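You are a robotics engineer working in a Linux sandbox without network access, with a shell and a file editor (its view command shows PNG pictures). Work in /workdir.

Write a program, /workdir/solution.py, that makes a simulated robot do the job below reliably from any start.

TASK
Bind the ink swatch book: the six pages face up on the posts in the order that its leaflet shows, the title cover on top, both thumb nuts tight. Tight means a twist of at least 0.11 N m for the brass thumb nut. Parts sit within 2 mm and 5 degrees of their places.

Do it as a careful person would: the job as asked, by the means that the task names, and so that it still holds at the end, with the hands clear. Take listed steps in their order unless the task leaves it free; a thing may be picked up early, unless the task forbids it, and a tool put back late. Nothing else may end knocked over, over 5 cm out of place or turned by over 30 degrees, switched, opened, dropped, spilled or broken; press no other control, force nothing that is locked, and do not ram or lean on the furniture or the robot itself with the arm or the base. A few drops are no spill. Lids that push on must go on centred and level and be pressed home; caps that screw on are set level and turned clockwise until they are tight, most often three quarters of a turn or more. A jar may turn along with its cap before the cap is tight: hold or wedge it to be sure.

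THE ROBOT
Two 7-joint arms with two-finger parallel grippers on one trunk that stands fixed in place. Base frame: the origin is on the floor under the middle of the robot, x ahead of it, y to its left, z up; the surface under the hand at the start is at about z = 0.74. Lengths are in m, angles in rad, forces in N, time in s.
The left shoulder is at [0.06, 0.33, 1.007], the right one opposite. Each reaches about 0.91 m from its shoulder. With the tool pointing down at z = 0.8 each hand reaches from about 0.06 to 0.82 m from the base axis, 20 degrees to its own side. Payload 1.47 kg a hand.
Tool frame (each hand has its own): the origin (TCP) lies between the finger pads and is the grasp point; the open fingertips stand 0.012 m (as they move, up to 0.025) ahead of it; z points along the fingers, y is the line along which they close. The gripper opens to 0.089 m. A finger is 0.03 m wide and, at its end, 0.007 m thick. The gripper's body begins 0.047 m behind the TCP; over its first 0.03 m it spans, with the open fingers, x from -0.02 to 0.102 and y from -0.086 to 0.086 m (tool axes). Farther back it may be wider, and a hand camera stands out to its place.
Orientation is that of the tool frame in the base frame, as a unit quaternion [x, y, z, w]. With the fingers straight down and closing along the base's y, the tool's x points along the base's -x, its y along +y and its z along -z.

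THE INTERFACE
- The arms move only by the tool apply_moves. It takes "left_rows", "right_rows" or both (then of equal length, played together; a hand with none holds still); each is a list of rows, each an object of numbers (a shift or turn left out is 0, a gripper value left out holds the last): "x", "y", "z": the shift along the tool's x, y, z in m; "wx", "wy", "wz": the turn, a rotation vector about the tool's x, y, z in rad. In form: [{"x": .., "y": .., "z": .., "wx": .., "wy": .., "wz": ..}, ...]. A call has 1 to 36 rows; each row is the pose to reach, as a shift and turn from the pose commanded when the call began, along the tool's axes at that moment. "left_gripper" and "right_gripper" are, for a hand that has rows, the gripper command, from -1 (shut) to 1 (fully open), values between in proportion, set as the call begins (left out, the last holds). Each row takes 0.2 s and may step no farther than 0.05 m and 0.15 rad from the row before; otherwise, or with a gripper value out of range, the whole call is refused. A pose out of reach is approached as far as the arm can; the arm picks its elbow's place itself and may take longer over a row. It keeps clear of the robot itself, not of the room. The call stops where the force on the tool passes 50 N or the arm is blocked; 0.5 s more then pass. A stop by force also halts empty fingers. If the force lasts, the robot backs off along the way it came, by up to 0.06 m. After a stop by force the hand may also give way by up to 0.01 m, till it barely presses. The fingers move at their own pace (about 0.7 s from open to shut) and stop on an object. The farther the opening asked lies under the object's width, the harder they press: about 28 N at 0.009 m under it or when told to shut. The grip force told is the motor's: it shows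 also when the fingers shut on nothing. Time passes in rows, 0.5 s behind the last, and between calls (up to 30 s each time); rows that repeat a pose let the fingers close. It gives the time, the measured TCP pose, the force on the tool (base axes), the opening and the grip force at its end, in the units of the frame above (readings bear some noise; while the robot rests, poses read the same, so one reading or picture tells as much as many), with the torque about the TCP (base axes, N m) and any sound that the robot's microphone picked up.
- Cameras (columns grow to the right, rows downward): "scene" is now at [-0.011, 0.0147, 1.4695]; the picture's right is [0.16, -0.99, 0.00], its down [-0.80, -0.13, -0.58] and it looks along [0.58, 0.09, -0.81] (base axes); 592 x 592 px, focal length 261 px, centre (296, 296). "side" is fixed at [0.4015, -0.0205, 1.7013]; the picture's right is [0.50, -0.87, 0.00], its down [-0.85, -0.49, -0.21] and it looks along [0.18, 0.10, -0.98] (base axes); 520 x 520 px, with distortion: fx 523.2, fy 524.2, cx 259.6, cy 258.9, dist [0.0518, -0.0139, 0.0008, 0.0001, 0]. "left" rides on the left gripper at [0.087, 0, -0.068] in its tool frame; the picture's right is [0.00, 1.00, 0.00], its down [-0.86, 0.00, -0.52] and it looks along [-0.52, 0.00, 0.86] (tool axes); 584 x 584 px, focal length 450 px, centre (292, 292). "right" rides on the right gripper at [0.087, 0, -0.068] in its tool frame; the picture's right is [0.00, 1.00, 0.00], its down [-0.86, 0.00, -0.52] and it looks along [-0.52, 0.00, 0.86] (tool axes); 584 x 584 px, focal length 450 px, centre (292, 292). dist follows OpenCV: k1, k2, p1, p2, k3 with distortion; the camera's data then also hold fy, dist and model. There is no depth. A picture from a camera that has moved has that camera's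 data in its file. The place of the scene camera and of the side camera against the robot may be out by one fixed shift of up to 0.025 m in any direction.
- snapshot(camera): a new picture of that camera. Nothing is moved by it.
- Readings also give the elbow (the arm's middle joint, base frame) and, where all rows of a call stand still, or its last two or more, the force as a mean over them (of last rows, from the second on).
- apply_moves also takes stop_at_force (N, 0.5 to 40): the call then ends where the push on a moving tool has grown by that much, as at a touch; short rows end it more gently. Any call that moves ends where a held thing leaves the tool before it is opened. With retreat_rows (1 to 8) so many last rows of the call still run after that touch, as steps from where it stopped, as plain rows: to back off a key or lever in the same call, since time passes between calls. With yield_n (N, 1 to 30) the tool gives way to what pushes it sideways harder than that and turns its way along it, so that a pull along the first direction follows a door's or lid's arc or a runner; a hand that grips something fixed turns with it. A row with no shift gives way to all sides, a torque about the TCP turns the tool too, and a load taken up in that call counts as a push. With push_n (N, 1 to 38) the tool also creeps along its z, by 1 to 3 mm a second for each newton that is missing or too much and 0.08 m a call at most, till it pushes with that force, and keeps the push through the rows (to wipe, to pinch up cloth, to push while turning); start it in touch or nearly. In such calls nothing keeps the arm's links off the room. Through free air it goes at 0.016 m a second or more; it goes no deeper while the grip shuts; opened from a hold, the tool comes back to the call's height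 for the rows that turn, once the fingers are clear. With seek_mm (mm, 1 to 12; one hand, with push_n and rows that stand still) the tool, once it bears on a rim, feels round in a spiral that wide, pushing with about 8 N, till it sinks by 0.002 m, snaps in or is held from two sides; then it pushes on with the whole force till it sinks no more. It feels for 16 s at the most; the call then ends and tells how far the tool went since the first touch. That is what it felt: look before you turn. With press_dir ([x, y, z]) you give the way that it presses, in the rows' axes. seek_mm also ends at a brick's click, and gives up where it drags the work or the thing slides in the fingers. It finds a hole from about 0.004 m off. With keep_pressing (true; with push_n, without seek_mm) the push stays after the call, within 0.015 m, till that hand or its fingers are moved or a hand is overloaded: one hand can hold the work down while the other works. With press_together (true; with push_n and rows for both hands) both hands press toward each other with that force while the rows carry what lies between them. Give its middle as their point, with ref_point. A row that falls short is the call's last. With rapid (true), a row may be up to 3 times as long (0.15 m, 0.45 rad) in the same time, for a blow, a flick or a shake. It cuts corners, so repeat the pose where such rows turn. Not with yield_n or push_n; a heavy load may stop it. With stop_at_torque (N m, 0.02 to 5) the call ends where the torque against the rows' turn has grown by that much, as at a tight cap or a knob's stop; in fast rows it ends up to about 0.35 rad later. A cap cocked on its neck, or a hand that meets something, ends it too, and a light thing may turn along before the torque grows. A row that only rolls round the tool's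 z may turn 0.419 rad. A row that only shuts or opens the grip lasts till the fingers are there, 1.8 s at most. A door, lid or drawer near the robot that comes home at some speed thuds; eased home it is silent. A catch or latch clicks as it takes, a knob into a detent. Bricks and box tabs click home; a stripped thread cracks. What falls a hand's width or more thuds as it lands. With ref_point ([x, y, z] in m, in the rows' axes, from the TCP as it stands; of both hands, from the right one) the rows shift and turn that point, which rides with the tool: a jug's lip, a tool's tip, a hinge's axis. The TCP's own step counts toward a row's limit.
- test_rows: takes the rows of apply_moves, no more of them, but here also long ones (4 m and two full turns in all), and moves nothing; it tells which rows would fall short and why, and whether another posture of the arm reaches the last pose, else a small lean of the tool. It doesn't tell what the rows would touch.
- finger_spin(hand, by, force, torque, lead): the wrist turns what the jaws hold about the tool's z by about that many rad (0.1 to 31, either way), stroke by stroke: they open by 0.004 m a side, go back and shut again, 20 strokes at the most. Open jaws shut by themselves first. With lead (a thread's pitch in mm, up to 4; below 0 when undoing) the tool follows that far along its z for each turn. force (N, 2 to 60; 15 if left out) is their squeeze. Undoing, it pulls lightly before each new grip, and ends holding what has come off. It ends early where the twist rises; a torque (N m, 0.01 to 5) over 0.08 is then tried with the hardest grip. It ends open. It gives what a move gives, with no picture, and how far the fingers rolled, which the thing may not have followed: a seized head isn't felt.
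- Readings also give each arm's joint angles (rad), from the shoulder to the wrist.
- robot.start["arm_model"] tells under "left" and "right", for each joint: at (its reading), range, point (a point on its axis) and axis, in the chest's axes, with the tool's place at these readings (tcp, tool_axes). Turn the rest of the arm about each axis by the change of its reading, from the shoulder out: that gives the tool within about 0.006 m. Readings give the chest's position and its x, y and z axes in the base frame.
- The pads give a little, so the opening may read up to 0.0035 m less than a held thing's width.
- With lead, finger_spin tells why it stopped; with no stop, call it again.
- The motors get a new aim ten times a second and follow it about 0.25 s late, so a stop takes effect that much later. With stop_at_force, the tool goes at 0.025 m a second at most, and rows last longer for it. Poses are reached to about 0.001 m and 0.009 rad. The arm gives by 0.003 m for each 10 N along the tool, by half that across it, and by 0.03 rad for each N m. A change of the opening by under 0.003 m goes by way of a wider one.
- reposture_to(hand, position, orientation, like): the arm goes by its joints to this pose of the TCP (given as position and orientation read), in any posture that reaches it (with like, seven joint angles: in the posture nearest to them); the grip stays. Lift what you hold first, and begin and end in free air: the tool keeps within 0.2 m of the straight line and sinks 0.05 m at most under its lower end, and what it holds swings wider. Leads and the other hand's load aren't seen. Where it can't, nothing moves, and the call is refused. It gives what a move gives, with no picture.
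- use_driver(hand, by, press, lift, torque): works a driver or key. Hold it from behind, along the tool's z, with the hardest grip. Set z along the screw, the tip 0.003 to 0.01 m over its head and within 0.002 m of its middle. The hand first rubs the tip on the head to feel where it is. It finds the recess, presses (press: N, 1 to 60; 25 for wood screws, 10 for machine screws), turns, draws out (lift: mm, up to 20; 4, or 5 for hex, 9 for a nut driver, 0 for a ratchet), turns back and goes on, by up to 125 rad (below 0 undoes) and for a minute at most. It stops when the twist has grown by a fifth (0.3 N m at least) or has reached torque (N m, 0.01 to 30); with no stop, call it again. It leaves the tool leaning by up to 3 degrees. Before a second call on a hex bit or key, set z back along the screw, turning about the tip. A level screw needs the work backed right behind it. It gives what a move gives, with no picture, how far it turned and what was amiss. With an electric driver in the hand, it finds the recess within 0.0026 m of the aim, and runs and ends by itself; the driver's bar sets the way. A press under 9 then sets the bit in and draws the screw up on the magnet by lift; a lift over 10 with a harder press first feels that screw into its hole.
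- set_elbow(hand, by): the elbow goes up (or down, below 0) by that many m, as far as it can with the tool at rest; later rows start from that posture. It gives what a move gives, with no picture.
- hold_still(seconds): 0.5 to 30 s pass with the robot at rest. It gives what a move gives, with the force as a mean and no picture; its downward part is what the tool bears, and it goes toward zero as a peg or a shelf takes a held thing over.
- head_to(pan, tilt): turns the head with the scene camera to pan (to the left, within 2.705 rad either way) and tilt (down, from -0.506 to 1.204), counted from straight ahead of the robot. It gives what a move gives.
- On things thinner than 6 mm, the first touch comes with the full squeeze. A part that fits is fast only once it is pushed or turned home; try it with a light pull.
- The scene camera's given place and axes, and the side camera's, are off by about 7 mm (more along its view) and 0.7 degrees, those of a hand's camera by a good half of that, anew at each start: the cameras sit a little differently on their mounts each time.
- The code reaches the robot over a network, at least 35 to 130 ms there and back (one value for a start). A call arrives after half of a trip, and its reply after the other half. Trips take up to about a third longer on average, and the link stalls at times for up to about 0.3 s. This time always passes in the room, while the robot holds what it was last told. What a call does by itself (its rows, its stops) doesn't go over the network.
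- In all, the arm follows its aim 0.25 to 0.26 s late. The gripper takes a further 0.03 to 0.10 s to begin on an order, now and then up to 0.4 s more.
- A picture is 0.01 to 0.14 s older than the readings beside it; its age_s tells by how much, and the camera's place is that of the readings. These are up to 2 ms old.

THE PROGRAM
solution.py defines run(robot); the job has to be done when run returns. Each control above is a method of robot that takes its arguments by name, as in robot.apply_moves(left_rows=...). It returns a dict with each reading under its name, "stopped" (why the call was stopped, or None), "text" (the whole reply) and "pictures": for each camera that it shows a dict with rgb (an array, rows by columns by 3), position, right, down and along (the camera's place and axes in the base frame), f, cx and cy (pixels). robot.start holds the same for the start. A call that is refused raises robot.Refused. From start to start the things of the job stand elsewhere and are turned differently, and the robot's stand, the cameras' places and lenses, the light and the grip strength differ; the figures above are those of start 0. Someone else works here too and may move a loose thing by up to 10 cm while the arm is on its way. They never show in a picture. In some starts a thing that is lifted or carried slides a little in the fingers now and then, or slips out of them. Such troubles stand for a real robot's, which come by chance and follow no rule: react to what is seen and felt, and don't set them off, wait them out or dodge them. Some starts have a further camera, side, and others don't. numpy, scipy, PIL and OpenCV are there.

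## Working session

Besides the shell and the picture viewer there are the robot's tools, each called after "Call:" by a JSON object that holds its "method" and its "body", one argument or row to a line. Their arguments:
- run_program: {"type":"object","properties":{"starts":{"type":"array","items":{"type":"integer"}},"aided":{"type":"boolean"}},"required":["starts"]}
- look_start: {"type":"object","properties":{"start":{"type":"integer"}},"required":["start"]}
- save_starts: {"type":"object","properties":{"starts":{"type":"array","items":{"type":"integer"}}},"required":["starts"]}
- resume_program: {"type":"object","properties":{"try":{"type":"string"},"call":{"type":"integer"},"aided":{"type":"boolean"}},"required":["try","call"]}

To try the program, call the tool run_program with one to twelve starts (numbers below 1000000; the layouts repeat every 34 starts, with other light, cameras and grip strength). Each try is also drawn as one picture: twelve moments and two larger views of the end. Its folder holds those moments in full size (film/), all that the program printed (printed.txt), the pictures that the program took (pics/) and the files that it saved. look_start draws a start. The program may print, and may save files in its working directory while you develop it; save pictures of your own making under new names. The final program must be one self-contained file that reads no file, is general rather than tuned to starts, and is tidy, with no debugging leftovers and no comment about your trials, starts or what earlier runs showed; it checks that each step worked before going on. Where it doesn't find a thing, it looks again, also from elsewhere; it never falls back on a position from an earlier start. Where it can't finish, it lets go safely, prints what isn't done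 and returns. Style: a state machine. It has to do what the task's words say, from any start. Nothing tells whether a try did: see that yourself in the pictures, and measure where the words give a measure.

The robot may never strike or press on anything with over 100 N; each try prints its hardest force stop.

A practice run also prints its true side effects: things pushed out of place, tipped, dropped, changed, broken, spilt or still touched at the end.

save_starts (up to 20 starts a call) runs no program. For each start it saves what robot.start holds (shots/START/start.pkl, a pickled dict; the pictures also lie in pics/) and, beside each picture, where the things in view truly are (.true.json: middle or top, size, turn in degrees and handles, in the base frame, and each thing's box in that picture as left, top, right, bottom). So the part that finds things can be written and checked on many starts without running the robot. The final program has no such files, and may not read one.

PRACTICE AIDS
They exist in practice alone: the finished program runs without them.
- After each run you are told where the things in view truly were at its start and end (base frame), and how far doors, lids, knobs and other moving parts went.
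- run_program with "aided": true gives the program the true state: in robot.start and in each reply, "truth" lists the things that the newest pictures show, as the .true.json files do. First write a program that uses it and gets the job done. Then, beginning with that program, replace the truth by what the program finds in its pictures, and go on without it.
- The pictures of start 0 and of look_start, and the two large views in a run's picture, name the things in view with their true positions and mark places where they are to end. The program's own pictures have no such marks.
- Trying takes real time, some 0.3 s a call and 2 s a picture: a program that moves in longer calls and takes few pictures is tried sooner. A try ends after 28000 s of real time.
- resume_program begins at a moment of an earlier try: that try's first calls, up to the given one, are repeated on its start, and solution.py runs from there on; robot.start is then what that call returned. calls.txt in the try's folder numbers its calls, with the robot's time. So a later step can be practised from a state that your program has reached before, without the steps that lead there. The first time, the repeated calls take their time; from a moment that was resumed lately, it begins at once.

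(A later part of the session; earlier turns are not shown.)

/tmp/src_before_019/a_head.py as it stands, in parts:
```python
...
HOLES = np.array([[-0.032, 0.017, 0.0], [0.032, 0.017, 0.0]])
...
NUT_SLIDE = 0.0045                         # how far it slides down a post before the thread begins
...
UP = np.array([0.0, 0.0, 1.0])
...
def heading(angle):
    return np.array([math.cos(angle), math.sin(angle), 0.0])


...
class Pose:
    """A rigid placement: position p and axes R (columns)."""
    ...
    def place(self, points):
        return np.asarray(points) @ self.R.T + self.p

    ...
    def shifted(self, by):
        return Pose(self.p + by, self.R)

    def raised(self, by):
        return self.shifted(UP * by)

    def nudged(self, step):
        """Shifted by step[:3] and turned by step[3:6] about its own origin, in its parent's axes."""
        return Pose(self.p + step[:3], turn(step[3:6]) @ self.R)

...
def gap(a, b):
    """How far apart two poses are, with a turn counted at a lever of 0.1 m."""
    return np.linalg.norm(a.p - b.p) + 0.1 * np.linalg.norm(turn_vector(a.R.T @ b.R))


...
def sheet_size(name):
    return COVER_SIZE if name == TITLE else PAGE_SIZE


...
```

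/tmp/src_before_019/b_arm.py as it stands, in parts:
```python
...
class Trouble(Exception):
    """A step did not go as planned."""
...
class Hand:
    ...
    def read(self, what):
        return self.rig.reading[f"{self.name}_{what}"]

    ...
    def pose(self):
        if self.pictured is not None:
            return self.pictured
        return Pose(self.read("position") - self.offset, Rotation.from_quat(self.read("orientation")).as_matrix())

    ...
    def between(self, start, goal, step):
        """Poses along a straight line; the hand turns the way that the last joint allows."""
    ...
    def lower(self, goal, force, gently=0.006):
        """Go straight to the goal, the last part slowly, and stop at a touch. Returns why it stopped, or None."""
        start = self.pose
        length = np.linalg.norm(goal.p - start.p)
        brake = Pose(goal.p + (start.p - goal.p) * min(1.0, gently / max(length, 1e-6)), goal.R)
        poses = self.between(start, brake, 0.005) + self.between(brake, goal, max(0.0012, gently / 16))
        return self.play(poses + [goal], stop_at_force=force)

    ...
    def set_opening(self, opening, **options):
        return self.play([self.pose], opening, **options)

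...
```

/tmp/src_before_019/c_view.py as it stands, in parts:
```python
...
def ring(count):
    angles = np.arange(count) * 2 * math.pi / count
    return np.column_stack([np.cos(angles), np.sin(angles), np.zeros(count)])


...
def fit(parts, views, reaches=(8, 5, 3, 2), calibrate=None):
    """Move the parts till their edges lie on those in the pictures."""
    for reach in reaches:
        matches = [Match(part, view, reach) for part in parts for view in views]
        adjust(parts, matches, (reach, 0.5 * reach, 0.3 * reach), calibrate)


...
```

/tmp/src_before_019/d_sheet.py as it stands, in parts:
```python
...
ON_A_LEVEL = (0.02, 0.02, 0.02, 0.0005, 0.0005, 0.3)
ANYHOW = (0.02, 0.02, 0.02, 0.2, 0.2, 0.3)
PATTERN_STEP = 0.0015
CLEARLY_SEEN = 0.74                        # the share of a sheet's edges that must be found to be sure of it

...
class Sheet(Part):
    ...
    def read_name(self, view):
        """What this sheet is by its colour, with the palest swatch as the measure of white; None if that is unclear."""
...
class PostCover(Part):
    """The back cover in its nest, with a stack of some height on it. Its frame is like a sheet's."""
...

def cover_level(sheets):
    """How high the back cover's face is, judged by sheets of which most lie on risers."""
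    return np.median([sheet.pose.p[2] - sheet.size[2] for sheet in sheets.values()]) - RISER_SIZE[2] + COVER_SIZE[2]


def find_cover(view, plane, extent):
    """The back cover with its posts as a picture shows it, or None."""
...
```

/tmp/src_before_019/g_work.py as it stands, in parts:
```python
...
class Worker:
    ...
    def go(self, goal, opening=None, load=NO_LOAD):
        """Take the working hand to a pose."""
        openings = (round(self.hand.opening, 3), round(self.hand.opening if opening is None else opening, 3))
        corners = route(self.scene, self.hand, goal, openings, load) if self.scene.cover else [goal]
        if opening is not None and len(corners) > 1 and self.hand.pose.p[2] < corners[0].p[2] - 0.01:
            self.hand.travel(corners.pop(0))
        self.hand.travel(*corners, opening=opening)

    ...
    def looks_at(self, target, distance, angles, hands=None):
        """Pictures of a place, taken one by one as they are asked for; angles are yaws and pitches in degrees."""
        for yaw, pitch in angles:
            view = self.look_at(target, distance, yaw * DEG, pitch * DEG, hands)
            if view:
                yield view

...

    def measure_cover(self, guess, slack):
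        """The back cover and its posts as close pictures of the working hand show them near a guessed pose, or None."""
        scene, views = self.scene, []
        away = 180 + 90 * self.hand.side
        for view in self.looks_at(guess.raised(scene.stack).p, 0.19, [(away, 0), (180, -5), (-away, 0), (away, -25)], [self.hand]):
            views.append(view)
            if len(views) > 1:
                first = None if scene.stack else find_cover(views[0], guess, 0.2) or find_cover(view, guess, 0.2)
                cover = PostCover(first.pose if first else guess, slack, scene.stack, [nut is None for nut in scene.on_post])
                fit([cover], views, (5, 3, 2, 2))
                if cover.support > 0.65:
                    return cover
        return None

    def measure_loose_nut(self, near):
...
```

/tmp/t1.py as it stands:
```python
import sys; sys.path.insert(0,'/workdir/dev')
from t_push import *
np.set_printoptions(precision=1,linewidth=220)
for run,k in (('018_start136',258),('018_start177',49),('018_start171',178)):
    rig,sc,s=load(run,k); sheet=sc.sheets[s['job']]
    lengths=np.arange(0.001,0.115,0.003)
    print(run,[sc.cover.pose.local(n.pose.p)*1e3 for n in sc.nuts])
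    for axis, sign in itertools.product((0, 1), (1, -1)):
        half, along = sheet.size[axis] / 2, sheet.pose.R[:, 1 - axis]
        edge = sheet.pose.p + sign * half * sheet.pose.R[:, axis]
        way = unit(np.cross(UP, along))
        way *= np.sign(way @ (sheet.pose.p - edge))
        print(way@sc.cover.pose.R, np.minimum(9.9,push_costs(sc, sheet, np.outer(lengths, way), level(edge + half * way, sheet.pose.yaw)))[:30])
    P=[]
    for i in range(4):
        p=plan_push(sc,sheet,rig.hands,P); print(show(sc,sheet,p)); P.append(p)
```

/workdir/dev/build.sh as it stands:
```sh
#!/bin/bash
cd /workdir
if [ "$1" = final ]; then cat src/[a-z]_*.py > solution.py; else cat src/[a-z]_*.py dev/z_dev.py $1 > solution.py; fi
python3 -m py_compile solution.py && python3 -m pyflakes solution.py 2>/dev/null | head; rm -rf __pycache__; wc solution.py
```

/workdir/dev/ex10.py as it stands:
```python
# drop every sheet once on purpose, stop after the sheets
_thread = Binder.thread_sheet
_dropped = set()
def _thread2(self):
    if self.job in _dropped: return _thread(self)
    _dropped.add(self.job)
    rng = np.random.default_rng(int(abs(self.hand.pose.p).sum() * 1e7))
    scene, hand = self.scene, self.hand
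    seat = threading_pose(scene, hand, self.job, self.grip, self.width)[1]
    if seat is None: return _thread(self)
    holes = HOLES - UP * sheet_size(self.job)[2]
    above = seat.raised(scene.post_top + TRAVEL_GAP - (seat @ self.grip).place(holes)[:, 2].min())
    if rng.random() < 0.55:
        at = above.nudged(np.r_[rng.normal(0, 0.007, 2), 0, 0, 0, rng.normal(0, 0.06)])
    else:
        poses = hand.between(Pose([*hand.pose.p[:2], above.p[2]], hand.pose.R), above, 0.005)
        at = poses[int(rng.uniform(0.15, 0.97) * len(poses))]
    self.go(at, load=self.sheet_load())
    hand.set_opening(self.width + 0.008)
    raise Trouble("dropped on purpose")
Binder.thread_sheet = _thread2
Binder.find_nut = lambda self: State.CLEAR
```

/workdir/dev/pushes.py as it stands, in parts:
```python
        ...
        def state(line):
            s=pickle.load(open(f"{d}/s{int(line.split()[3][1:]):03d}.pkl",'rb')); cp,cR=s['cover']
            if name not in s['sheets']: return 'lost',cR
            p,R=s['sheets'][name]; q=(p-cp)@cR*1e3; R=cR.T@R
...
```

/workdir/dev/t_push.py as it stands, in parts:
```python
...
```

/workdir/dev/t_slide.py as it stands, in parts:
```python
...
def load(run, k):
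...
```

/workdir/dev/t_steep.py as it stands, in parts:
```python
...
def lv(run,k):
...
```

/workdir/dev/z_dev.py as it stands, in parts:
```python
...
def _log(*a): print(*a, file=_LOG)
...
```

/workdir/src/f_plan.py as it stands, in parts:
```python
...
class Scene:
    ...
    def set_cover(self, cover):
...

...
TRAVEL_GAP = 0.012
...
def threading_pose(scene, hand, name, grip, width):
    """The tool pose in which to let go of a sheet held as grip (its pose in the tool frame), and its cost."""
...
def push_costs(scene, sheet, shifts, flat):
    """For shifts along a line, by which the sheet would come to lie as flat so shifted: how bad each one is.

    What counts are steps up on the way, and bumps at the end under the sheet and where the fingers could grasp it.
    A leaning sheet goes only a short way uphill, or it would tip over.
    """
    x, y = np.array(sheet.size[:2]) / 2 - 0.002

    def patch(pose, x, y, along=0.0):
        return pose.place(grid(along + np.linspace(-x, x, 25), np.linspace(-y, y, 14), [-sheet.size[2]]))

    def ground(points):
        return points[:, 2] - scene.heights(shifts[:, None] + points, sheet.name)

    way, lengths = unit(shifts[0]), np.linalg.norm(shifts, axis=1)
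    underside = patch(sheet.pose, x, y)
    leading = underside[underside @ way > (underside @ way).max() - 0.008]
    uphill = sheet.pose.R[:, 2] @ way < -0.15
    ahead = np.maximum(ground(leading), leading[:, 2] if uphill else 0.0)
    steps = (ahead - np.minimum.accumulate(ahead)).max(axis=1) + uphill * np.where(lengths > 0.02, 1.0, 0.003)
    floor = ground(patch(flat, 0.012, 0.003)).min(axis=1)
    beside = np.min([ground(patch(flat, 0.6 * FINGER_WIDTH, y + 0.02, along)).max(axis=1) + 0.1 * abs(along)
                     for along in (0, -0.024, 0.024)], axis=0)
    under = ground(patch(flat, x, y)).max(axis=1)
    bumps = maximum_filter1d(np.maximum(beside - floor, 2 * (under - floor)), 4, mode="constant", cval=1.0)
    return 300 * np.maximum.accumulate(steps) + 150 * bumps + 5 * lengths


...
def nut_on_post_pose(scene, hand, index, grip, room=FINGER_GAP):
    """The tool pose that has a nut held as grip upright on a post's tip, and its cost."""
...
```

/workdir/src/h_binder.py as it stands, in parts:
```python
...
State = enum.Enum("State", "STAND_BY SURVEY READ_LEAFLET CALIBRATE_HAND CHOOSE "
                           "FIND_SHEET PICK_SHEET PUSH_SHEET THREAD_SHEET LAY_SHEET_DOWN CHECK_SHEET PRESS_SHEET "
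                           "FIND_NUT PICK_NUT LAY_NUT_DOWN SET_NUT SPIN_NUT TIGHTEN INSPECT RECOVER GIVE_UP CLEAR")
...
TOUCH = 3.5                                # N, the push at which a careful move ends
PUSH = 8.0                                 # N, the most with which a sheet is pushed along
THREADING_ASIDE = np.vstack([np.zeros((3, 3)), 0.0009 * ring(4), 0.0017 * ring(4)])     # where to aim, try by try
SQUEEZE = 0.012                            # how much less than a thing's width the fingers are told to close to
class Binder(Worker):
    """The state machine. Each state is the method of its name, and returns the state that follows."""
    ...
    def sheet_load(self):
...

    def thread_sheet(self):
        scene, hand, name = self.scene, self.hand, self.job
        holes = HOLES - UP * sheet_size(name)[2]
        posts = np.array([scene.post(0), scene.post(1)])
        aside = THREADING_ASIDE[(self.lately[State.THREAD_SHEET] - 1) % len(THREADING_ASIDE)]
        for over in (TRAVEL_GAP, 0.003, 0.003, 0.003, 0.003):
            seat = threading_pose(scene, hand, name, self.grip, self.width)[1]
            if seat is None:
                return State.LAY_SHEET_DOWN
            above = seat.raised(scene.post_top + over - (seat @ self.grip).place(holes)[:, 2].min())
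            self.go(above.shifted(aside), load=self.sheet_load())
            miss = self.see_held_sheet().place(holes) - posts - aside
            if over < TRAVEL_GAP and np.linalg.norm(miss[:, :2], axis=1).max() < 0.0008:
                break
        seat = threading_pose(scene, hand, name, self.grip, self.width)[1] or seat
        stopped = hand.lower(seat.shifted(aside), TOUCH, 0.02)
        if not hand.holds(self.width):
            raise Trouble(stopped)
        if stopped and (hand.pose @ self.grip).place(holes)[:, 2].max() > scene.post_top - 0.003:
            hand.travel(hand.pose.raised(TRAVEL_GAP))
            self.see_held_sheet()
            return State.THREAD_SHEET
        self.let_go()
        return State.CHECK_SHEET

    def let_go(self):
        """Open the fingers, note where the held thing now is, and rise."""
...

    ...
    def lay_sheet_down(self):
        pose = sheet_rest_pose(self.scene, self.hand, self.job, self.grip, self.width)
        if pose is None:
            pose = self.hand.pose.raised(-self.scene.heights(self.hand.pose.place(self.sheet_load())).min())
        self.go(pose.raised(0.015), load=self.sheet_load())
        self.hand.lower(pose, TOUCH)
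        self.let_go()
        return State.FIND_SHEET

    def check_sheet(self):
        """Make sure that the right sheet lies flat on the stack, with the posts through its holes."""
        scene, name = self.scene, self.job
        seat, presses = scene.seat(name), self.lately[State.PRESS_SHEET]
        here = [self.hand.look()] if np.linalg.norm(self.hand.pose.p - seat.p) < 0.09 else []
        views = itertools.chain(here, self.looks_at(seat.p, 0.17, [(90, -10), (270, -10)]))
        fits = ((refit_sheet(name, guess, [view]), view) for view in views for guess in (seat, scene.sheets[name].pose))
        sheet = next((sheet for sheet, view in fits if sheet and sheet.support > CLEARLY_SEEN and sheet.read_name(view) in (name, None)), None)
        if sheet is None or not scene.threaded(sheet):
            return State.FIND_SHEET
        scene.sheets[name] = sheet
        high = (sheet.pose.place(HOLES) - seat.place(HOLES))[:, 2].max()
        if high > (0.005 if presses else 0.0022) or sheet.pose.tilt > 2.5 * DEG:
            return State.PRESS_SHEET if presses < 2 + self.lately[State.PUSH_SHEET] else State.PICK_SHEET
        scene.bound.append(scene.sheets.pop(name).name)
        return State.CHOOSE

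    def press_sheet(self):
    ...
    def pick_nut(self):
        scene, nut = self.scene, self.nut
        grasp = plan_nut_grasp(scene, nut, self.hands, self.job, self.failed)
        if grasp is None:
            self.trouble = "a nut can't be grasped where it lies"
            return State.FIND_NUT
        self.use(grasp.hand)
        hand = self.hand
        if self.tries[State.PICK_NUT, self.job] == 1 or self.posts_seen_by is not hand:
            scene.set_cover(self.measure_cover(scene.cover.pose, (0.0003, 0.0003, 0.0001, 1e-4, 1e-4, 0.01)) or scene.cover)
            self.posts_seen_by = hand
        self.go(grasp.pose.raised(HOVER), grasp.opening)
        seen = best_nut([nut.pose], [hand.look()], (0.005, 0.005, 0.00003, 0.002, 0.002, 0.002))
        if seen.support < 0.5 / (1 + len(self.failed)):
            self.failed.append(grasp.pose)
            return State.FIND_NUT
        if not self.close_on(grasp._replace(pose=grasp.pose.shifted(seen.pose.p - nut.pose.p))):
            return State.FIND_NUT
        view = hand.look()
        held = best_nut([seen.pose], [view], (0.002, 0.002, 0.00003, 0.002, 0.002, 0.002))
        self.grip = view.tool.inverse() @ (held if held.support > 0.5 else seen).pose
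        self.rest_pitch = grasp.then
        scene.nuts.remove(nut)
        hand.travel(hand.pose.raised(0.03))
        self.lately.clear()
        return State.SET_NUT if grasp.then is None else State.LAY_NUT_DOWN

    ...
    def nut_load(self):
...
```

```bash
cd /workdir; python3 - <<'EOF'
p='src/f_plan.py'; s=open(p).read()
s=s.replace('''    bumps = maximum_filter1d(np.maximum(beside - floor, 2 * (under - floor)), 4, mode="constant", cval=1.0)
    return 300 * np.maximum.accumulate(steps) + 150 * bumps + 5 * lengths''','''    bumps = maximum_filter1d(np.maximum(beside, under) - floor, 4, mode="constant", cval=1.0)
    return 300 * np.maximum.accumulate(steps) + 150 * bumps + 3 * (under > scene.post_top - 0.001) + 5 * lengths''')
open(p,'w').write(s)
EOF
dev/build.sh; cd dev; python3 t_push.py 018 | cut -c1-150; python3 /tmp/t1.py | grep -v '^\['
```

```text
  2150  12819 109640 solution.py
136 88 - pur at[-4.4 -1.2 18.8] yaw-0 n[-0.  -0.5] -> l tip[-4.3 36.7  3.6] y-90 p-0 shift[ -0.1 -22.   -0. ] touch0 0.3 0.1s
136 170 G tea at[-167.   -10.     9.1] yaw50 n[0. 0.] -> l tip[-118.3   32.7    5. ] y-130 p-0 shift[-25.7 -30.7  -0. ] touch1 2.0 0.1s
136 258 - tit at[-6.9 -1.1 25. ] yaw1 n[-0.  -0.3] -> l tip[-7.8 41.7 15.6] y-89 p-0 shift[  0.4 -22.   -0. ] touch0 0.3 0.1s
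137 49 - bla at[ 6.8 -6.  15.9] yaw0 n[-0.  -0.5] -> l tip[ 6.7 32.1  1.2] y-90 p-0 shift[  0. -16.  -0.] touch0 0.3 0.1s
137 89 - pur at[-10.7  -4.2  18.3] yaw-0 n[ 0.  -0.5] -> l tip[-10.6  34.3   3.6] y-90 p-0 shift[ -0. -19.  -0.] touch0 0.3 0.1s
137 143 G blu at[136.1   0.5  10.4] yaw-36 n[ 0. -0.] -> r tip[188.2 -36.7   5. ] y145 p-0 shift[-17.9  12.8   0. ] touch1 0.9 0.1s
138 224 - tit at[-45.7  61.5   1.9] yaw-0 n[0. 0.] -> l tip[15.3 61.  -3. ] y180 p-0 shift[-110.     0.8    0. ] touch1 0.6 0.1s
141 105 - blu at[ 8.1  0.  21.9] yaw-0 n[-0.  -0.5] -> l tip[ 8.4 46.   7.8] y-90 p0 r15 shift[ -0.2 -32.8  -0. ] touch0 0.3 0.1s
141 171 - gre at[ 6.2 -2.3 22.4] yaw-1 n[-0.  -0.4] -> r tip[ 6.8 37.6 10.8] y-91 p-0 shift[ -0.3 -22.   -0. ] touch0 0.3 0.1s
148 194 - gre at[ 4.5 -3.4 21.6] yaw-2 n[ 0.  -0.4] -> l tip[ 5.8 36.6 10.8] y-92 p-0 shift[ -0.6 -22.   -0. ] touch0 0.3 0.1s
148 272 - tit at[-18.5  30.7  19.5] yaw-0 n[0.  0.7] -> l tip[-18.3 -11.5  30. ] y-90 p-0 r-15 shift[ 0.  58.4  0. ] touch0 0.2 0.1s
153 73 - pur at[ 4.8  1.5 19.9] yaw-0 n[-0.  -0.6] -> r tip[ 4.8 47.   5.4] y-90 p0 r15 shift[ -0.  -33.4  -0. ] touch0 0.3 0.1s
153 224 - tit at[-6.   6.9 26.4] yaw-1 n[-0.  -0.3] -> l tip[-4.9 49.3 15.6] y-92 p-0 shift[ -0.9 -34.   -0. ] touch0 0.3 0.1s
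159 49 - bla at[-5.3 -9.  15.4] yaw0 n[-0.  -0.5] -> l tip[-5.5 29.7  1.2] y-90 p-0 shift[  0. -16.  -0.] touch0 0.3 0.1s
159 86 - pur at[-15.7  -3.8  18.1] yaw11 n[ 0.1 -0.5] -> l tip[-32.   27.5  27. ] y-79 p-0 shift[  2.1 -10.8  -0. ] touch1 0.3 0.1s
165 211 - tit at[-38.6  50.8   9.7] yaw10 n[-0.1  0.4] -> l tip[-105.6   51.1    3.3] y-170 p-20 shift[104.4  18.1   0. ] touch0 0.3 0.7s
171 79 - pur at[ 6.1 -3.3 19.2] yaw2 n[ 0.  -0.5] -> l tip[ 5.  34.9  3.6] y-88 p-0 shift[  0.6 -22.   -0. ] touch0 0.3 0.1s
171 144 - tea at[ 7.7 -0.7 22.1] yaw-1 n[-0.  -0.4] -> l tip[ 8.3 38.6  8.4] y-91 p-0 shift[ -0.4 -25.   -0. ] touch0 0.3 0.1s
171 178 - gre at[  1.7 -28.1  12.8] yaw-3 n[-0.  -0.5] -> l tip[ 4.2 10.8 10.8] y-93 p-0 shift[ -3.3 -57.9  -0. ] touch0 0.3 0.1s
173 49 - bla at[-7.4  4.  19.4] yaw-0 n[-0.  -0.7] -> l tip[-7.5 48.4  3. ] y-90 p0 r15 shift[ -0.  -34.6  -0. ] touch0 0.3 0.1s
173 110 - blu at[-6.2  0.1 20.5] yaw-0 n[-0.  -0.5] -> l tip[-6.2 38.6  6. ] y-90 p-0 shift[ -0. -22.  -0.] touch0 0.3 0.1s
173 195 - red at[ 2.6  8.4 25.9] yaw0 n[-0.  -0.4] -> l tip[ 2.5 47.8 13.2] y-90 p-0 shift[  0.1 -34.   -0. ] touch0 0.3 0.1s
176 49 - bla at[-9.1  2.  19.1] yaw0 n[-0.  -0.6] -> l tip[-9.2 47.1  3. ] y-90 p0 r15 shift[  0.  -31.2  -0. ] touch0 0.3 0.1s
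176 106 - blu at[-3.7  3.3 21.7] yaw0 n[-0.  -0.5] -> l tip[-3.8 49.   7.8] y-90 p0 r15 shift[  0. -33.  -0.] touch0 0.3 0.1s
176 194 G gre at[-154.    -9.7    4.8] yaw-73 n[-0.1  0. ] -> l tip[-136.9  -66.1   -1.8] y107 p-0 shift[-27.9  90.8   0. ] touch0 1.4 0.1s
177 49 - bla at[-1.  -7.  16.2] yaw0 n[ 0.  -0.5] -> l tip[-1.1 38.7  3. ] y-90 p-0 r15 shift[  0.1 -23.7  -0. ] touch0 0.3 0.1s
018_start136 [array([-29.5, -89.6,  -4.9]), array([219.7, 112.6,  -4.8])]
tit at[-6.9 -1.1 25. ] yaw1 n[-0.  -0.3] -> l tip[-7.8 41.7 15.6] y-89 p-0 shift[  0.4 -22.   -0. ] touch0
tit at[-6.9 -1.1 25. ] yaw1 n[-0.  -0.3] -> l tip[-17.8  41.5  28.2] y-89 p-0 shift[  0.4 -22.   -0. ] touch0
tit at[-6.9 -1.1 25. ] yaw1 n[-0.  -0.3] -> l tip[54.3 -9.4 15.6] y-179 p-0 shift[-101.    -2.3   -0. ] touch0
tit at[-6.9 -1.1 25. ] yaw1 n[-0.  -0.3] -> l tip[-72.9  -2.5   1.2] y-179 p-0 shift[16.   0.4  0. ] touch0
018_start177 [array([ -72.8, -137.5,    2.7]), array([304.8, -93. ,   2.7])]
bla at[-1.  -7.  16.2] yaw0 n[ 0.  -0.5] -> l tip[-1.1 38.7  3. ] y-90 p-0 r15 shift[  0.1 -23.7  -0. ] touch0
bla at[-1.  -7.  16.2] yaw0 n[ 0.  -0.5] -> l tip[-20.4  38.1  28.5] y-90 p-10 r15 shift[  0.1 -23.6  -0. ] touch0
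bla at[-1.  -7.  16.2] yaw0 n[ 0.  -0.5] -> l tip[66.9 -6.8  3. ] y-180 p-0 r15 shift[-119.1    0.    -0. ] touch0
bla at[-1.  -7.  16.2] yaw0 n[ 0.  -0.5] -> r tip[-72.3  -7.2   4.7] y-180 p0 r-30 shift[126.3  -0.    0. ] touch0
018_start171 [array([-234.5,  123. ,   -3.3]), array([288.8,  66.9,  -3.3])]
gre at[  1.7 -28.1  12.8] yaw-3 n[-0.  -0.5] -> l tip[ 4.2 10.8 10.8] y-93 p-0 shift[ -3.3 -57.9  -0. ] touch0
gre at[  1.7 -28.1  12.8] yaw-3 n[-0.  -0.5] -> l tip[ 66.2 -23.1  10.8] y176 p-0 shift[-16.    1.1   0. ] touch0
gre at[  1.7 -28.1  12.8] yaw-3 n[-0.  -0.5] -> l tip[-56.6 -15.8  10.8] y176 p-0 shift[11.  -0.8 -0. ] touch0
gre at[  1.7 -28.1  12.8] yaw-3 n[-0.  -0.5] -> l tip[ -0.6 -62.   -3. ] y87 p-0 shift[ 0.6 11.   0. ] touch1
```

```bash
cd /workdir; python3 - <<'EOF'
p='src/g_work.py'; s=open(p).read()
s=s.replace('''    def measure_cover(self, guess, slack):
        """The back cover and its posts as close pictures of the working hand show them near a guessed pose, or None."""
        scene, views = self.scene, []
        away = 180 + 90 * self.hand.side
        for view in self.looks_at(guess.raised(scene.stack).p, 0.19, [(away, 0), (180, -5), (-away, 0), (away, -25)], [self.hand]):
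            views.append(view)
            if len(views) > 1:
                first = None if scene.stack else find_cover(views[0], guess, 0.2) or find_cover(view, guess, 0.2)
                cover = PostCover(first.pose if first else guess, slack, scene.stack, [nut is None for nut in scene.on_post])
                fit([cover], views, (5, 3, 2, 2))
                if cover.support > 0.65:
                    return cover
        return None
''','''    def measure_cover(self, guess, slack, stack=0.0):
        """The back cover and its posts as close pictures of the working hand show them near a guessed pose, or None."""
        views, away = [], 180 + 90 * self.hand.side
        for view in self.looks_at(guess.raised(stack).p, 0.19, [(away, 0), (180, -5), (-away, 0), (away, -25)], [self.hand]):
            views.append(view)
            if len(views) > 1:
                first = None if stack else find_cover(views[0], guess, 0.2) or find_cover(view, guess, 0.2)
                cover = refit_cover(first.pose if first else guess, views, slack, stack, [nut is None for nut in self.scene.on_post])
                if cover.support > 0.65:
                    return cover
        return None
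''')
open(p,'w').write(s)

p='src/d_sheet.py'; s=open(p).read()
s=s.replace('''def cover_level(sheets):''','''def refit_cover(guess, views, slack, stack, bare=(True, True)):
    """The best fit of the back cover and its posts near a guessed pose."""
    best = None
    for shift in [np.zeros(3), *0.003 * ring(6), *0.006 * ring(12)]:
        cover = PostCover(guess, slack, stack, bare)
        cover.pose = guess.shifted(shift)
        fit([cover], views, (5, 3, 2, 2))
        if best is None or cover.support > best.support + 0.03:
            best = cover
        if best.support > CLEARLY_SEEN:
            break
    return best


def cover_level(sheets):''')
s=s.replace('''ANYHOW =''','''SHIFTED = (0.003, 0.003, 0.0001, 0.0001, 0.0001, 0.03)
HARDLY_MOVED = (0.0003, 0.0003, 0.0001, 0.0001, 0.0001, 0.01)
ANYHOW =''',1)
s=s.replace("the share of a sheet's edges that must be found to be sure of it","the share of a part's edges that must be found to be sure of it")
open(p,'w').write(s)

p='src/h_binder.py'; s=open(p).read()
s=s.replace('CHECK_SHEET PRESS_SHEET "','CHECK_SHEET PRESS_SHEET FIND_POSTS "')
s=s.replace('''THREADING_ASIDE = np.vstack([np.zeros((3, 3)), 0.0009 * ring(4), 0.0017 * ring(4)])     # where to aim, try by try''',
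 '''THREADING_ASIDE = np.vstack([np.zeros((2, 3)), 0.0012 * ring(4)])       # where to aim, try by try''')
s=s.replace('''        aside = THREADING_ASIDE[(self.lately[State.THREAD_SHEET] - 1) % len(THREADING_ASIDE)]
''','''        if self.lately[State.THREAD_SHEET] > len(THREADING_ASIDE):
            return State.LAY_SHEET_DOWN
        aside = THREADING_ASIDE[self.lately[State.THREAD_SHEET] - 1]
''')
s=s.replace('''        self.hand.lower(pose, TOUCH)
        self.let_go()
        return State.FIND_SHEET
''','''        self.hand.lower(pose, TOUCH)
        self.let_go()
        return State.FIND_POSTS if self.lately[State.THREAD_SHEET] > 2 else State.FIND_SHEET
''')
s=s.replace('''        sheet = next((sheet for sheet, view in fits if sheet and sheet.support > CLEARLY_SEEN and sheet.read_name(view) in (name, None)), None)
''','''        sheet, view = next(((sheet, view) for sheet, view in fits
                            if sheet and sheet.support > CLEARLY_SEEN and sheet.read_name(view) in (name, None)), (None, None))
''')
s=s.replace('''        scene.bound.append(scene.sheets.pop(name).name)
        return State.CHOOSE
''','''        posts = refit_cover(scene.cover.pose, [view], SHIFTED, scene.stack + sheet.size[2])
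        doubt = posts.support < 0.65 or gap(posts.pose, scene.cover.pose) > 0.003 or self.lately[State.THREAD_SHEET] > 2
        if doubt and not self.lately[State.FIND_POSTS]:
            return State.FIND_POSTS
        scene.bound.append(scene.sheets.pop(name).name)
        return State.CHOOSE

    def find_posts(self):
        """Measure anew where the posts stand, since the board may have been shifted."""
        scene = self.scene
        threaded = scene.threaded(scene.sheets[self.job])
        cover = self.measure_cover(scene.cover.pose, SHIFTED, scene.stack + threaded * sheet_size(self.job)[2])
        if cover is None:
            raise Trouble("the posts are not to be seen")
        scene.set_cover(cover)
        return State.CHECK_SHEET if threaded else State.FIND_SHEET
''')
s=s.replace("self.measure_cover(scene.cover.pose, (0.0003, 0.0003, 0.0001, 1e-4, 1e-4, 0.01)) or scene.cover","self.measure_cover(scene.cover.pose, HARDLY_MOVED, scene.stack) or scene.cover")
open(p,'w').write(s)
EOF
dev/build.sh; cd dev; cat > t_posts.py <<'EOF'
from t_steep import *
for d in sorted(glob.glob(f'/workdir/runs/{sys.argv[1]}*')):
    run=d.split('/')[-1]; out=[]; state=None
    for l in open(d+'/log.txt'):
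        if re.match('[A-Z]',l): state=l.split(); first=True
        m=re.search(r'LOOK v(\d+)',l)
        if m and state[0]=='CHECK_SHEET' and first:
            first=False
            s=pickle.load(open(f"{d}/s{int(state[3][1:]):03d}.pkl",'rb')); v,_=lv(run,int(m.group(1))); P=Pose(*s['cover'])
            stack=sum(sheet_size(n)[2] for n in s['bound']+[s['job']]); r=[]
            for off in (0,0.004):
                c=refit_cover(P.shifted(off*heading(len(out))),[v],SHIFTED,stack); r.append((c.support,gap(c.pose,P)*1e3))
            out.append(f"{r[0][0]:.2f}/{r[0][1]:.1f},{r[1][0]:.2f}/{r[1][1]:.1f}")
    print(run[-3:],' '.join(out))
EOF
time python3 t_posts.py 016
```

```text
  2181  12982 111184 solution.py
105 0.81/1.0,0.82/1.0 0.84/0.6,0.95/1.1 0.84/0.3,0.97/0.9 0.82/1.0,0.82/1.0 0.76/0.5,0.76/2.1 0.98/0.6,0.98/0.6 0.98/1.0,0.98/1.0
109 0.86/0.9,0.86/0.9 0.93/0.5,0.92/0.5 0.97/0.9,0.97/0.8 0.96/0.9,0.97/0.9 0.87/0.4,0.87/0.4 0.96/1.1,0.76/2.6 1.00/0.7,0.83/0.5
112 0.85/1.2,0.76/4.0 0.89/0.4,0.89/0.4 0.94/0.9,0.95/0.9 0.90/1.0,0.90/1.0 0.83/1.2,0.78/2.7 0.96/1.0,0.82/1.6 0.87/0.3,0.70/5.2
114 0.85/0.5,0.86/0.5 0.86/0.6,0.76/5.1 0.81/0.8,0.90/0.6 0.90/0.2,0.89/0.2 0.83/0.8,0.79/0.9 0.76/1.0,0.76/1.0 0.85/0.9,0.66/3.6
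117 0.81/0.6,0.81/0.8 0.89/1.0,0.95/0.8 0.82/0.8,0.94/0.4 0.96/0.6,0.96/0.6 0.87/1.0,0.75/4.0 0.96/1.4,0.84/0.5 1.00/1.0,0.77/1.8
120 0.85/0.7,0.86/0.7 0.85/1.0,0.85/1.1 0.91/0.5,0.94/0.9 0.92/0.5,0.94/0.6 0.78/1.2,0.79/1.1 0.89/0.2,0.91/0.2 0.94/0.5,0.72/1.1
123 0.87/1.2,0.88/1.2 0.97/0.5,0.90/0.9 0.84/1.1,0.96/0.8 0.99/0.8,0.99/0.8 0.90/0.8,0.76/3.5 0.97/1.0,0.97/1.0 0.98/0.9,1.00/1.0 1.00/0.9,0.68/2.5
125 0.87/0.8,0.88/0.8 0.92/1.1,0.92/1.0 0.81/0.7,0.86/0.7 0.83/0.6,0.83/0.5 0.89/1.0,0.71/4.2 0.98/0.6,0.98/0.6 0.91/0.6,0.89/2.0
128 0.87/1.0,0.87/1.1 0.94/0.5,0.90/0.4 0.92/0.6,0.94/0.6 0.92/0.3,0.96/0.3 0.89/1.4,0.81/3.3 0.91/0.8,0.76/1.9 0.98/0.5,0.77/1.6
130 0.82/1.2,0.81/1.2 0.99/0.5,0.98/0.5 0.90/0.3,0.92/0.5 0.83/0.9,0.83/0.9 0.81/0.5,0.67/4.6 0.84/0.6,0.84/1.3 0.87/0.5,0.66/0.9
131 0.94/0.8,0.94/0.7 0.87/1.0,0.86/1.0 0.99/1.1,0.97/1.1 0.90/1.5,0.89/1.5 0.86/1.5,0.83/1.5 0.98/0.5,0.98/0.5 0.68/2.7,0.78/3.6
132 0.84/1.4,0.75/1.8 0.87/1.2,0.76/4.5 0.95/0.8,0.95/0.8 0.87/0.5,0.86/0.5 0.89/0.3,0.75/4.3 0.91/1.2,0.91/1.2 0.96/0.8,0.79/5.2
real	0m6.082s
user	0m6.157s
sys	0m0.100s
```

```bash
cd /workdir; python3 - <<'EOF'
p='src/d_sheet.py'; s=open(p).read()
s=s.replace('''        if best.support > CLEARLY_SEEN:
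            break
    return best


def cover_level''','''        if best.support > 0.88:
            break
    return best


def cover_level''')
open(p,'w').write(s)
EOF
dev/build.sh dev/ex10.py; cd dev; time python3 t_posts.py 016; cat ex9.py | head -30
```

```text
  2203  13093 112232 solution.py
105 0.81/1.0,0.82/1.0 0.95/1.1,0.95/1.1 0.84/0.3,0.97/0.9 0.82/1.0,0.82/1.0 0.76/0.5,0.76/2.1 0.98/0.6,0.98/0.6 0.98/1.0,0.98/1.0
109 0.89/1.6,0.86/0.9 0.93/0.5,0.92/0.5 0.97/0.9,0.97/0.8 0.96/0.9,0.97/0.9 0.87/0.4,0.87/0.4 0.96/1.1,0.82/7.7 1.00/0.7,0.83/0.5
112 0.85/1.2,0.85/1.3 0.89/0.4,0.89/0.4 0.94/0.9,0.95/0.9 0.90/1.0,0.90/1.0 0.83/1.2,0.78/2.7 0.96/1.0,0.82/1.6 0.87/0.3,0.70/5.2
114 0.85/0.5,0.86/0.5 0.86/0.6,0.91/0.4 0.81/0.8,0.90/0.6 0.90/0.2,0.89/0.2 0.83/0.8,0.79/0.9 0.76/1.0,0.76/1.0 0.85/0.9,0.66/3.6
117 0.81/0.6,0.81/0.8 0.89/1.0,0.95/0.8 0.82/0.8,0.94/0.4 0.96/0.6,0.96/0.6 0.87/1.0,0.87/2.4 0.96/1.4,0.84/0.5 1.00/1.0,0.77/1.8
120 0.85/0.7,0.86/0.7 0.85/1.0,0.85/1.1 0.91/0.5,0.94/0.9 0.92/0.5,0.94/0.6 0.78/1.2,0.79/1.1 0.89/0.2,0.91/0.2 0.94/0.5,0.72/1.1
123 0.87/1.2,0.88/1.2 0.97/0.5,0.90/0.9 0.84/1.1,0.96/0.8 0.99/0.8,0.99/0.8 0.90/0.8,0.76/3.5 0.97/1.0,0.97/1.0 0.98/0.9,1.00/1.0 1.00/0.9,0.68/2.5
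125 0.87/0.8,0.88/0.8 0.92/1.1,0.92/1.0 0.81/0.7,0.86/0.7 0.83/0.6,0.83/0.5 0.89/1.0,0.71/4.2 0.98/0.6,0.98/0.6 0.91/0.6,0.89/2.0
128 0.87/1.0,0.87/1.1 0.94/0.5,0.90/0.4 0.92/0.6,0.94/0.6 0.92/0.3,0.96/0.3 0.89/1.4,0.81/3.3 0.91/0.8,0.76/1.9 0.98/0.5,0.83/5.2
130 0.82/1.2,0.81/1.2 0.99/0.5,0.98/0.5 0.90/0.3,0.92/0.5 0.83/0.9,0.83/0.9 0.81/0.5,0.67/4.6 0.84/0.6,0.84/1.3 0.87/0.5,0.66/0.9
131 0.94/0.8,0.94/0.7 0.87/1.0,0.86/1.0 0.99/1.1,0.97/1.1 0.90/1.5,0.89/1.5 0.86/1.5,0.83/1.5 0.98/0.5,0.98/0.5 0.68/2.7,0.78/3.6
132 0.84/1.4,0.82/3.2 0.87/1.2,0.87/1.2 0.95/0.8,0.95/0.8 0.87/0.5,0.86/0.5 0.89/0.3,0.90/0.4 0.91/1.2,0.91/1.2 0.96/0.8,0.79/5.2


# ---- dev: touch the board after calibrating
_ch = Binder.calibrate_hand
def _ch2(self):
    r = _ch(self); sc, h = self.scene, self.hand
    spot = min(sc.free_spots(0.035), key=lambda p: np.linalg.norm(p - sc.cover.pose.p - [-0.05, 0.1 * h.side, 0]) + 10 * abs(p[2] - sc.board.p[2]))
    P = Pose(spot + UP * tip_reach(0), downward(h.kinematics.azimuth(Pose(spot, downward(0))) + math.pi))
    self.go(P.raised(0.012), 0.0); h.set_opening(0.0)
    h.lower(P.raised(-0.006), 2, 0.012); z = h.pose.p[2]; h.look()
    _log(f"      TOUCH {h.name} finger-minus-camera {(z - P.p[2])*1e3:.1f} {(h.pose.p[2] - P.p[2])*1e3:.1f} board {sc.board.p[2]*1e3:.1f} fe {h.frame_error*1e3} spot {spot*1e3}")
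    h.travel(P.raised(0.04))
    return r
Binder.calibrate_hand = _ch2
real	0m20.020s
user	0m17.676s
sys	0m0.180s
```

```bash
cd /workdir; cat > dev/ex11.py <<'EOF'
# drop sheets (by chance) and nuts once on purpose; shift the believed posts once
_thread = Binder.thread_sheet
_dropped = set()
def _rng(self): return np.random.default_rng(int(abs(self.hand.pose.p).sum() * 1e7))
def _thread2(self):
    if self.job in _dropped: return _thread(self)
    _dropped.add(self.job)
    rng = _rng(self)
    scene, hand = self.scene, self.hand
    if 'shift' not in _dropped and rng.random() < 0.25:
        _dropped.add('shift'); by = rng.uniform(0.002, 0.005) * heading(rng.uniform(0, 6.3))
        _log('      SHIFT', by * 1e3); scene.cover.pose = scene.cover.pose.shifted(by); scene.set_cover(scene.cover)
        return _thread(self)
    seat = threading_pose(scene, hand, self.job, self.grip, self.width)[1]
    if seat is None or rng.random() < 0.4: return _thread(self)
    holes = HOLES - UP * sheet_size(self.job)[2]
    above = seat.raised(scene.post_top + TRAVEL_GAP - (seat @ self.grip).place(holes)[:, 2].min())
    if rng.random() < 0.4:
        at = above.nudged(np.r_[rng.normal(0, 0.007, 2), 0, 0, 0, rng.normal(0, 0.06)])
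    else:
        poses = hand.between(Pose([*hand.pose.p[:2], above.p[2]], hand.pose.R), above, 0.005)
        at = poses[int(rng.uniform(0.05, 0.97) * len(poses))]
    self.go(at, load=self.sheet_load())
    hand.set_opening(self.width + 0.008)
    raise Trouble("dropped on purpose")
Binder.thread_sheet = _thread2
_set = Binder.set_nut
def _set2(self):
    if self.job in _dropped: return _set(self)
    _dropped.add(self.job)
    rng = _rng(self); scene, hand = self.scene, self.hand
    pose = nut_on_post_pose(scene, hand, self.job, self.grip, -0.2 * NUT_SLIDE)[1]
    if pose is None: return _set(self)
    above = pose.raised(TRAVEL_GAP)
    if rng.random() < 0.4:
        at = above.shifted(np.r_[rng.normal(0, 0.006, 2), 0])
    else:
        poses = hand.between(Pose([*hand.pose.p[:2], above.p[2]], hand.pose.R), above, 0.005)
        at = poses[int(rng.uniform(0.05, 0.97) * len(poses))]
    self.go(at, load=self.nut_load())
    hand.set_opening(self.width + 0.008)
    raise Trouble("dropped on purpose")
Binder.set_nut = _set2
EOF
dev/build.sh dev/ex11.py
```

```text
  2224  13202 113289 solution.py
```

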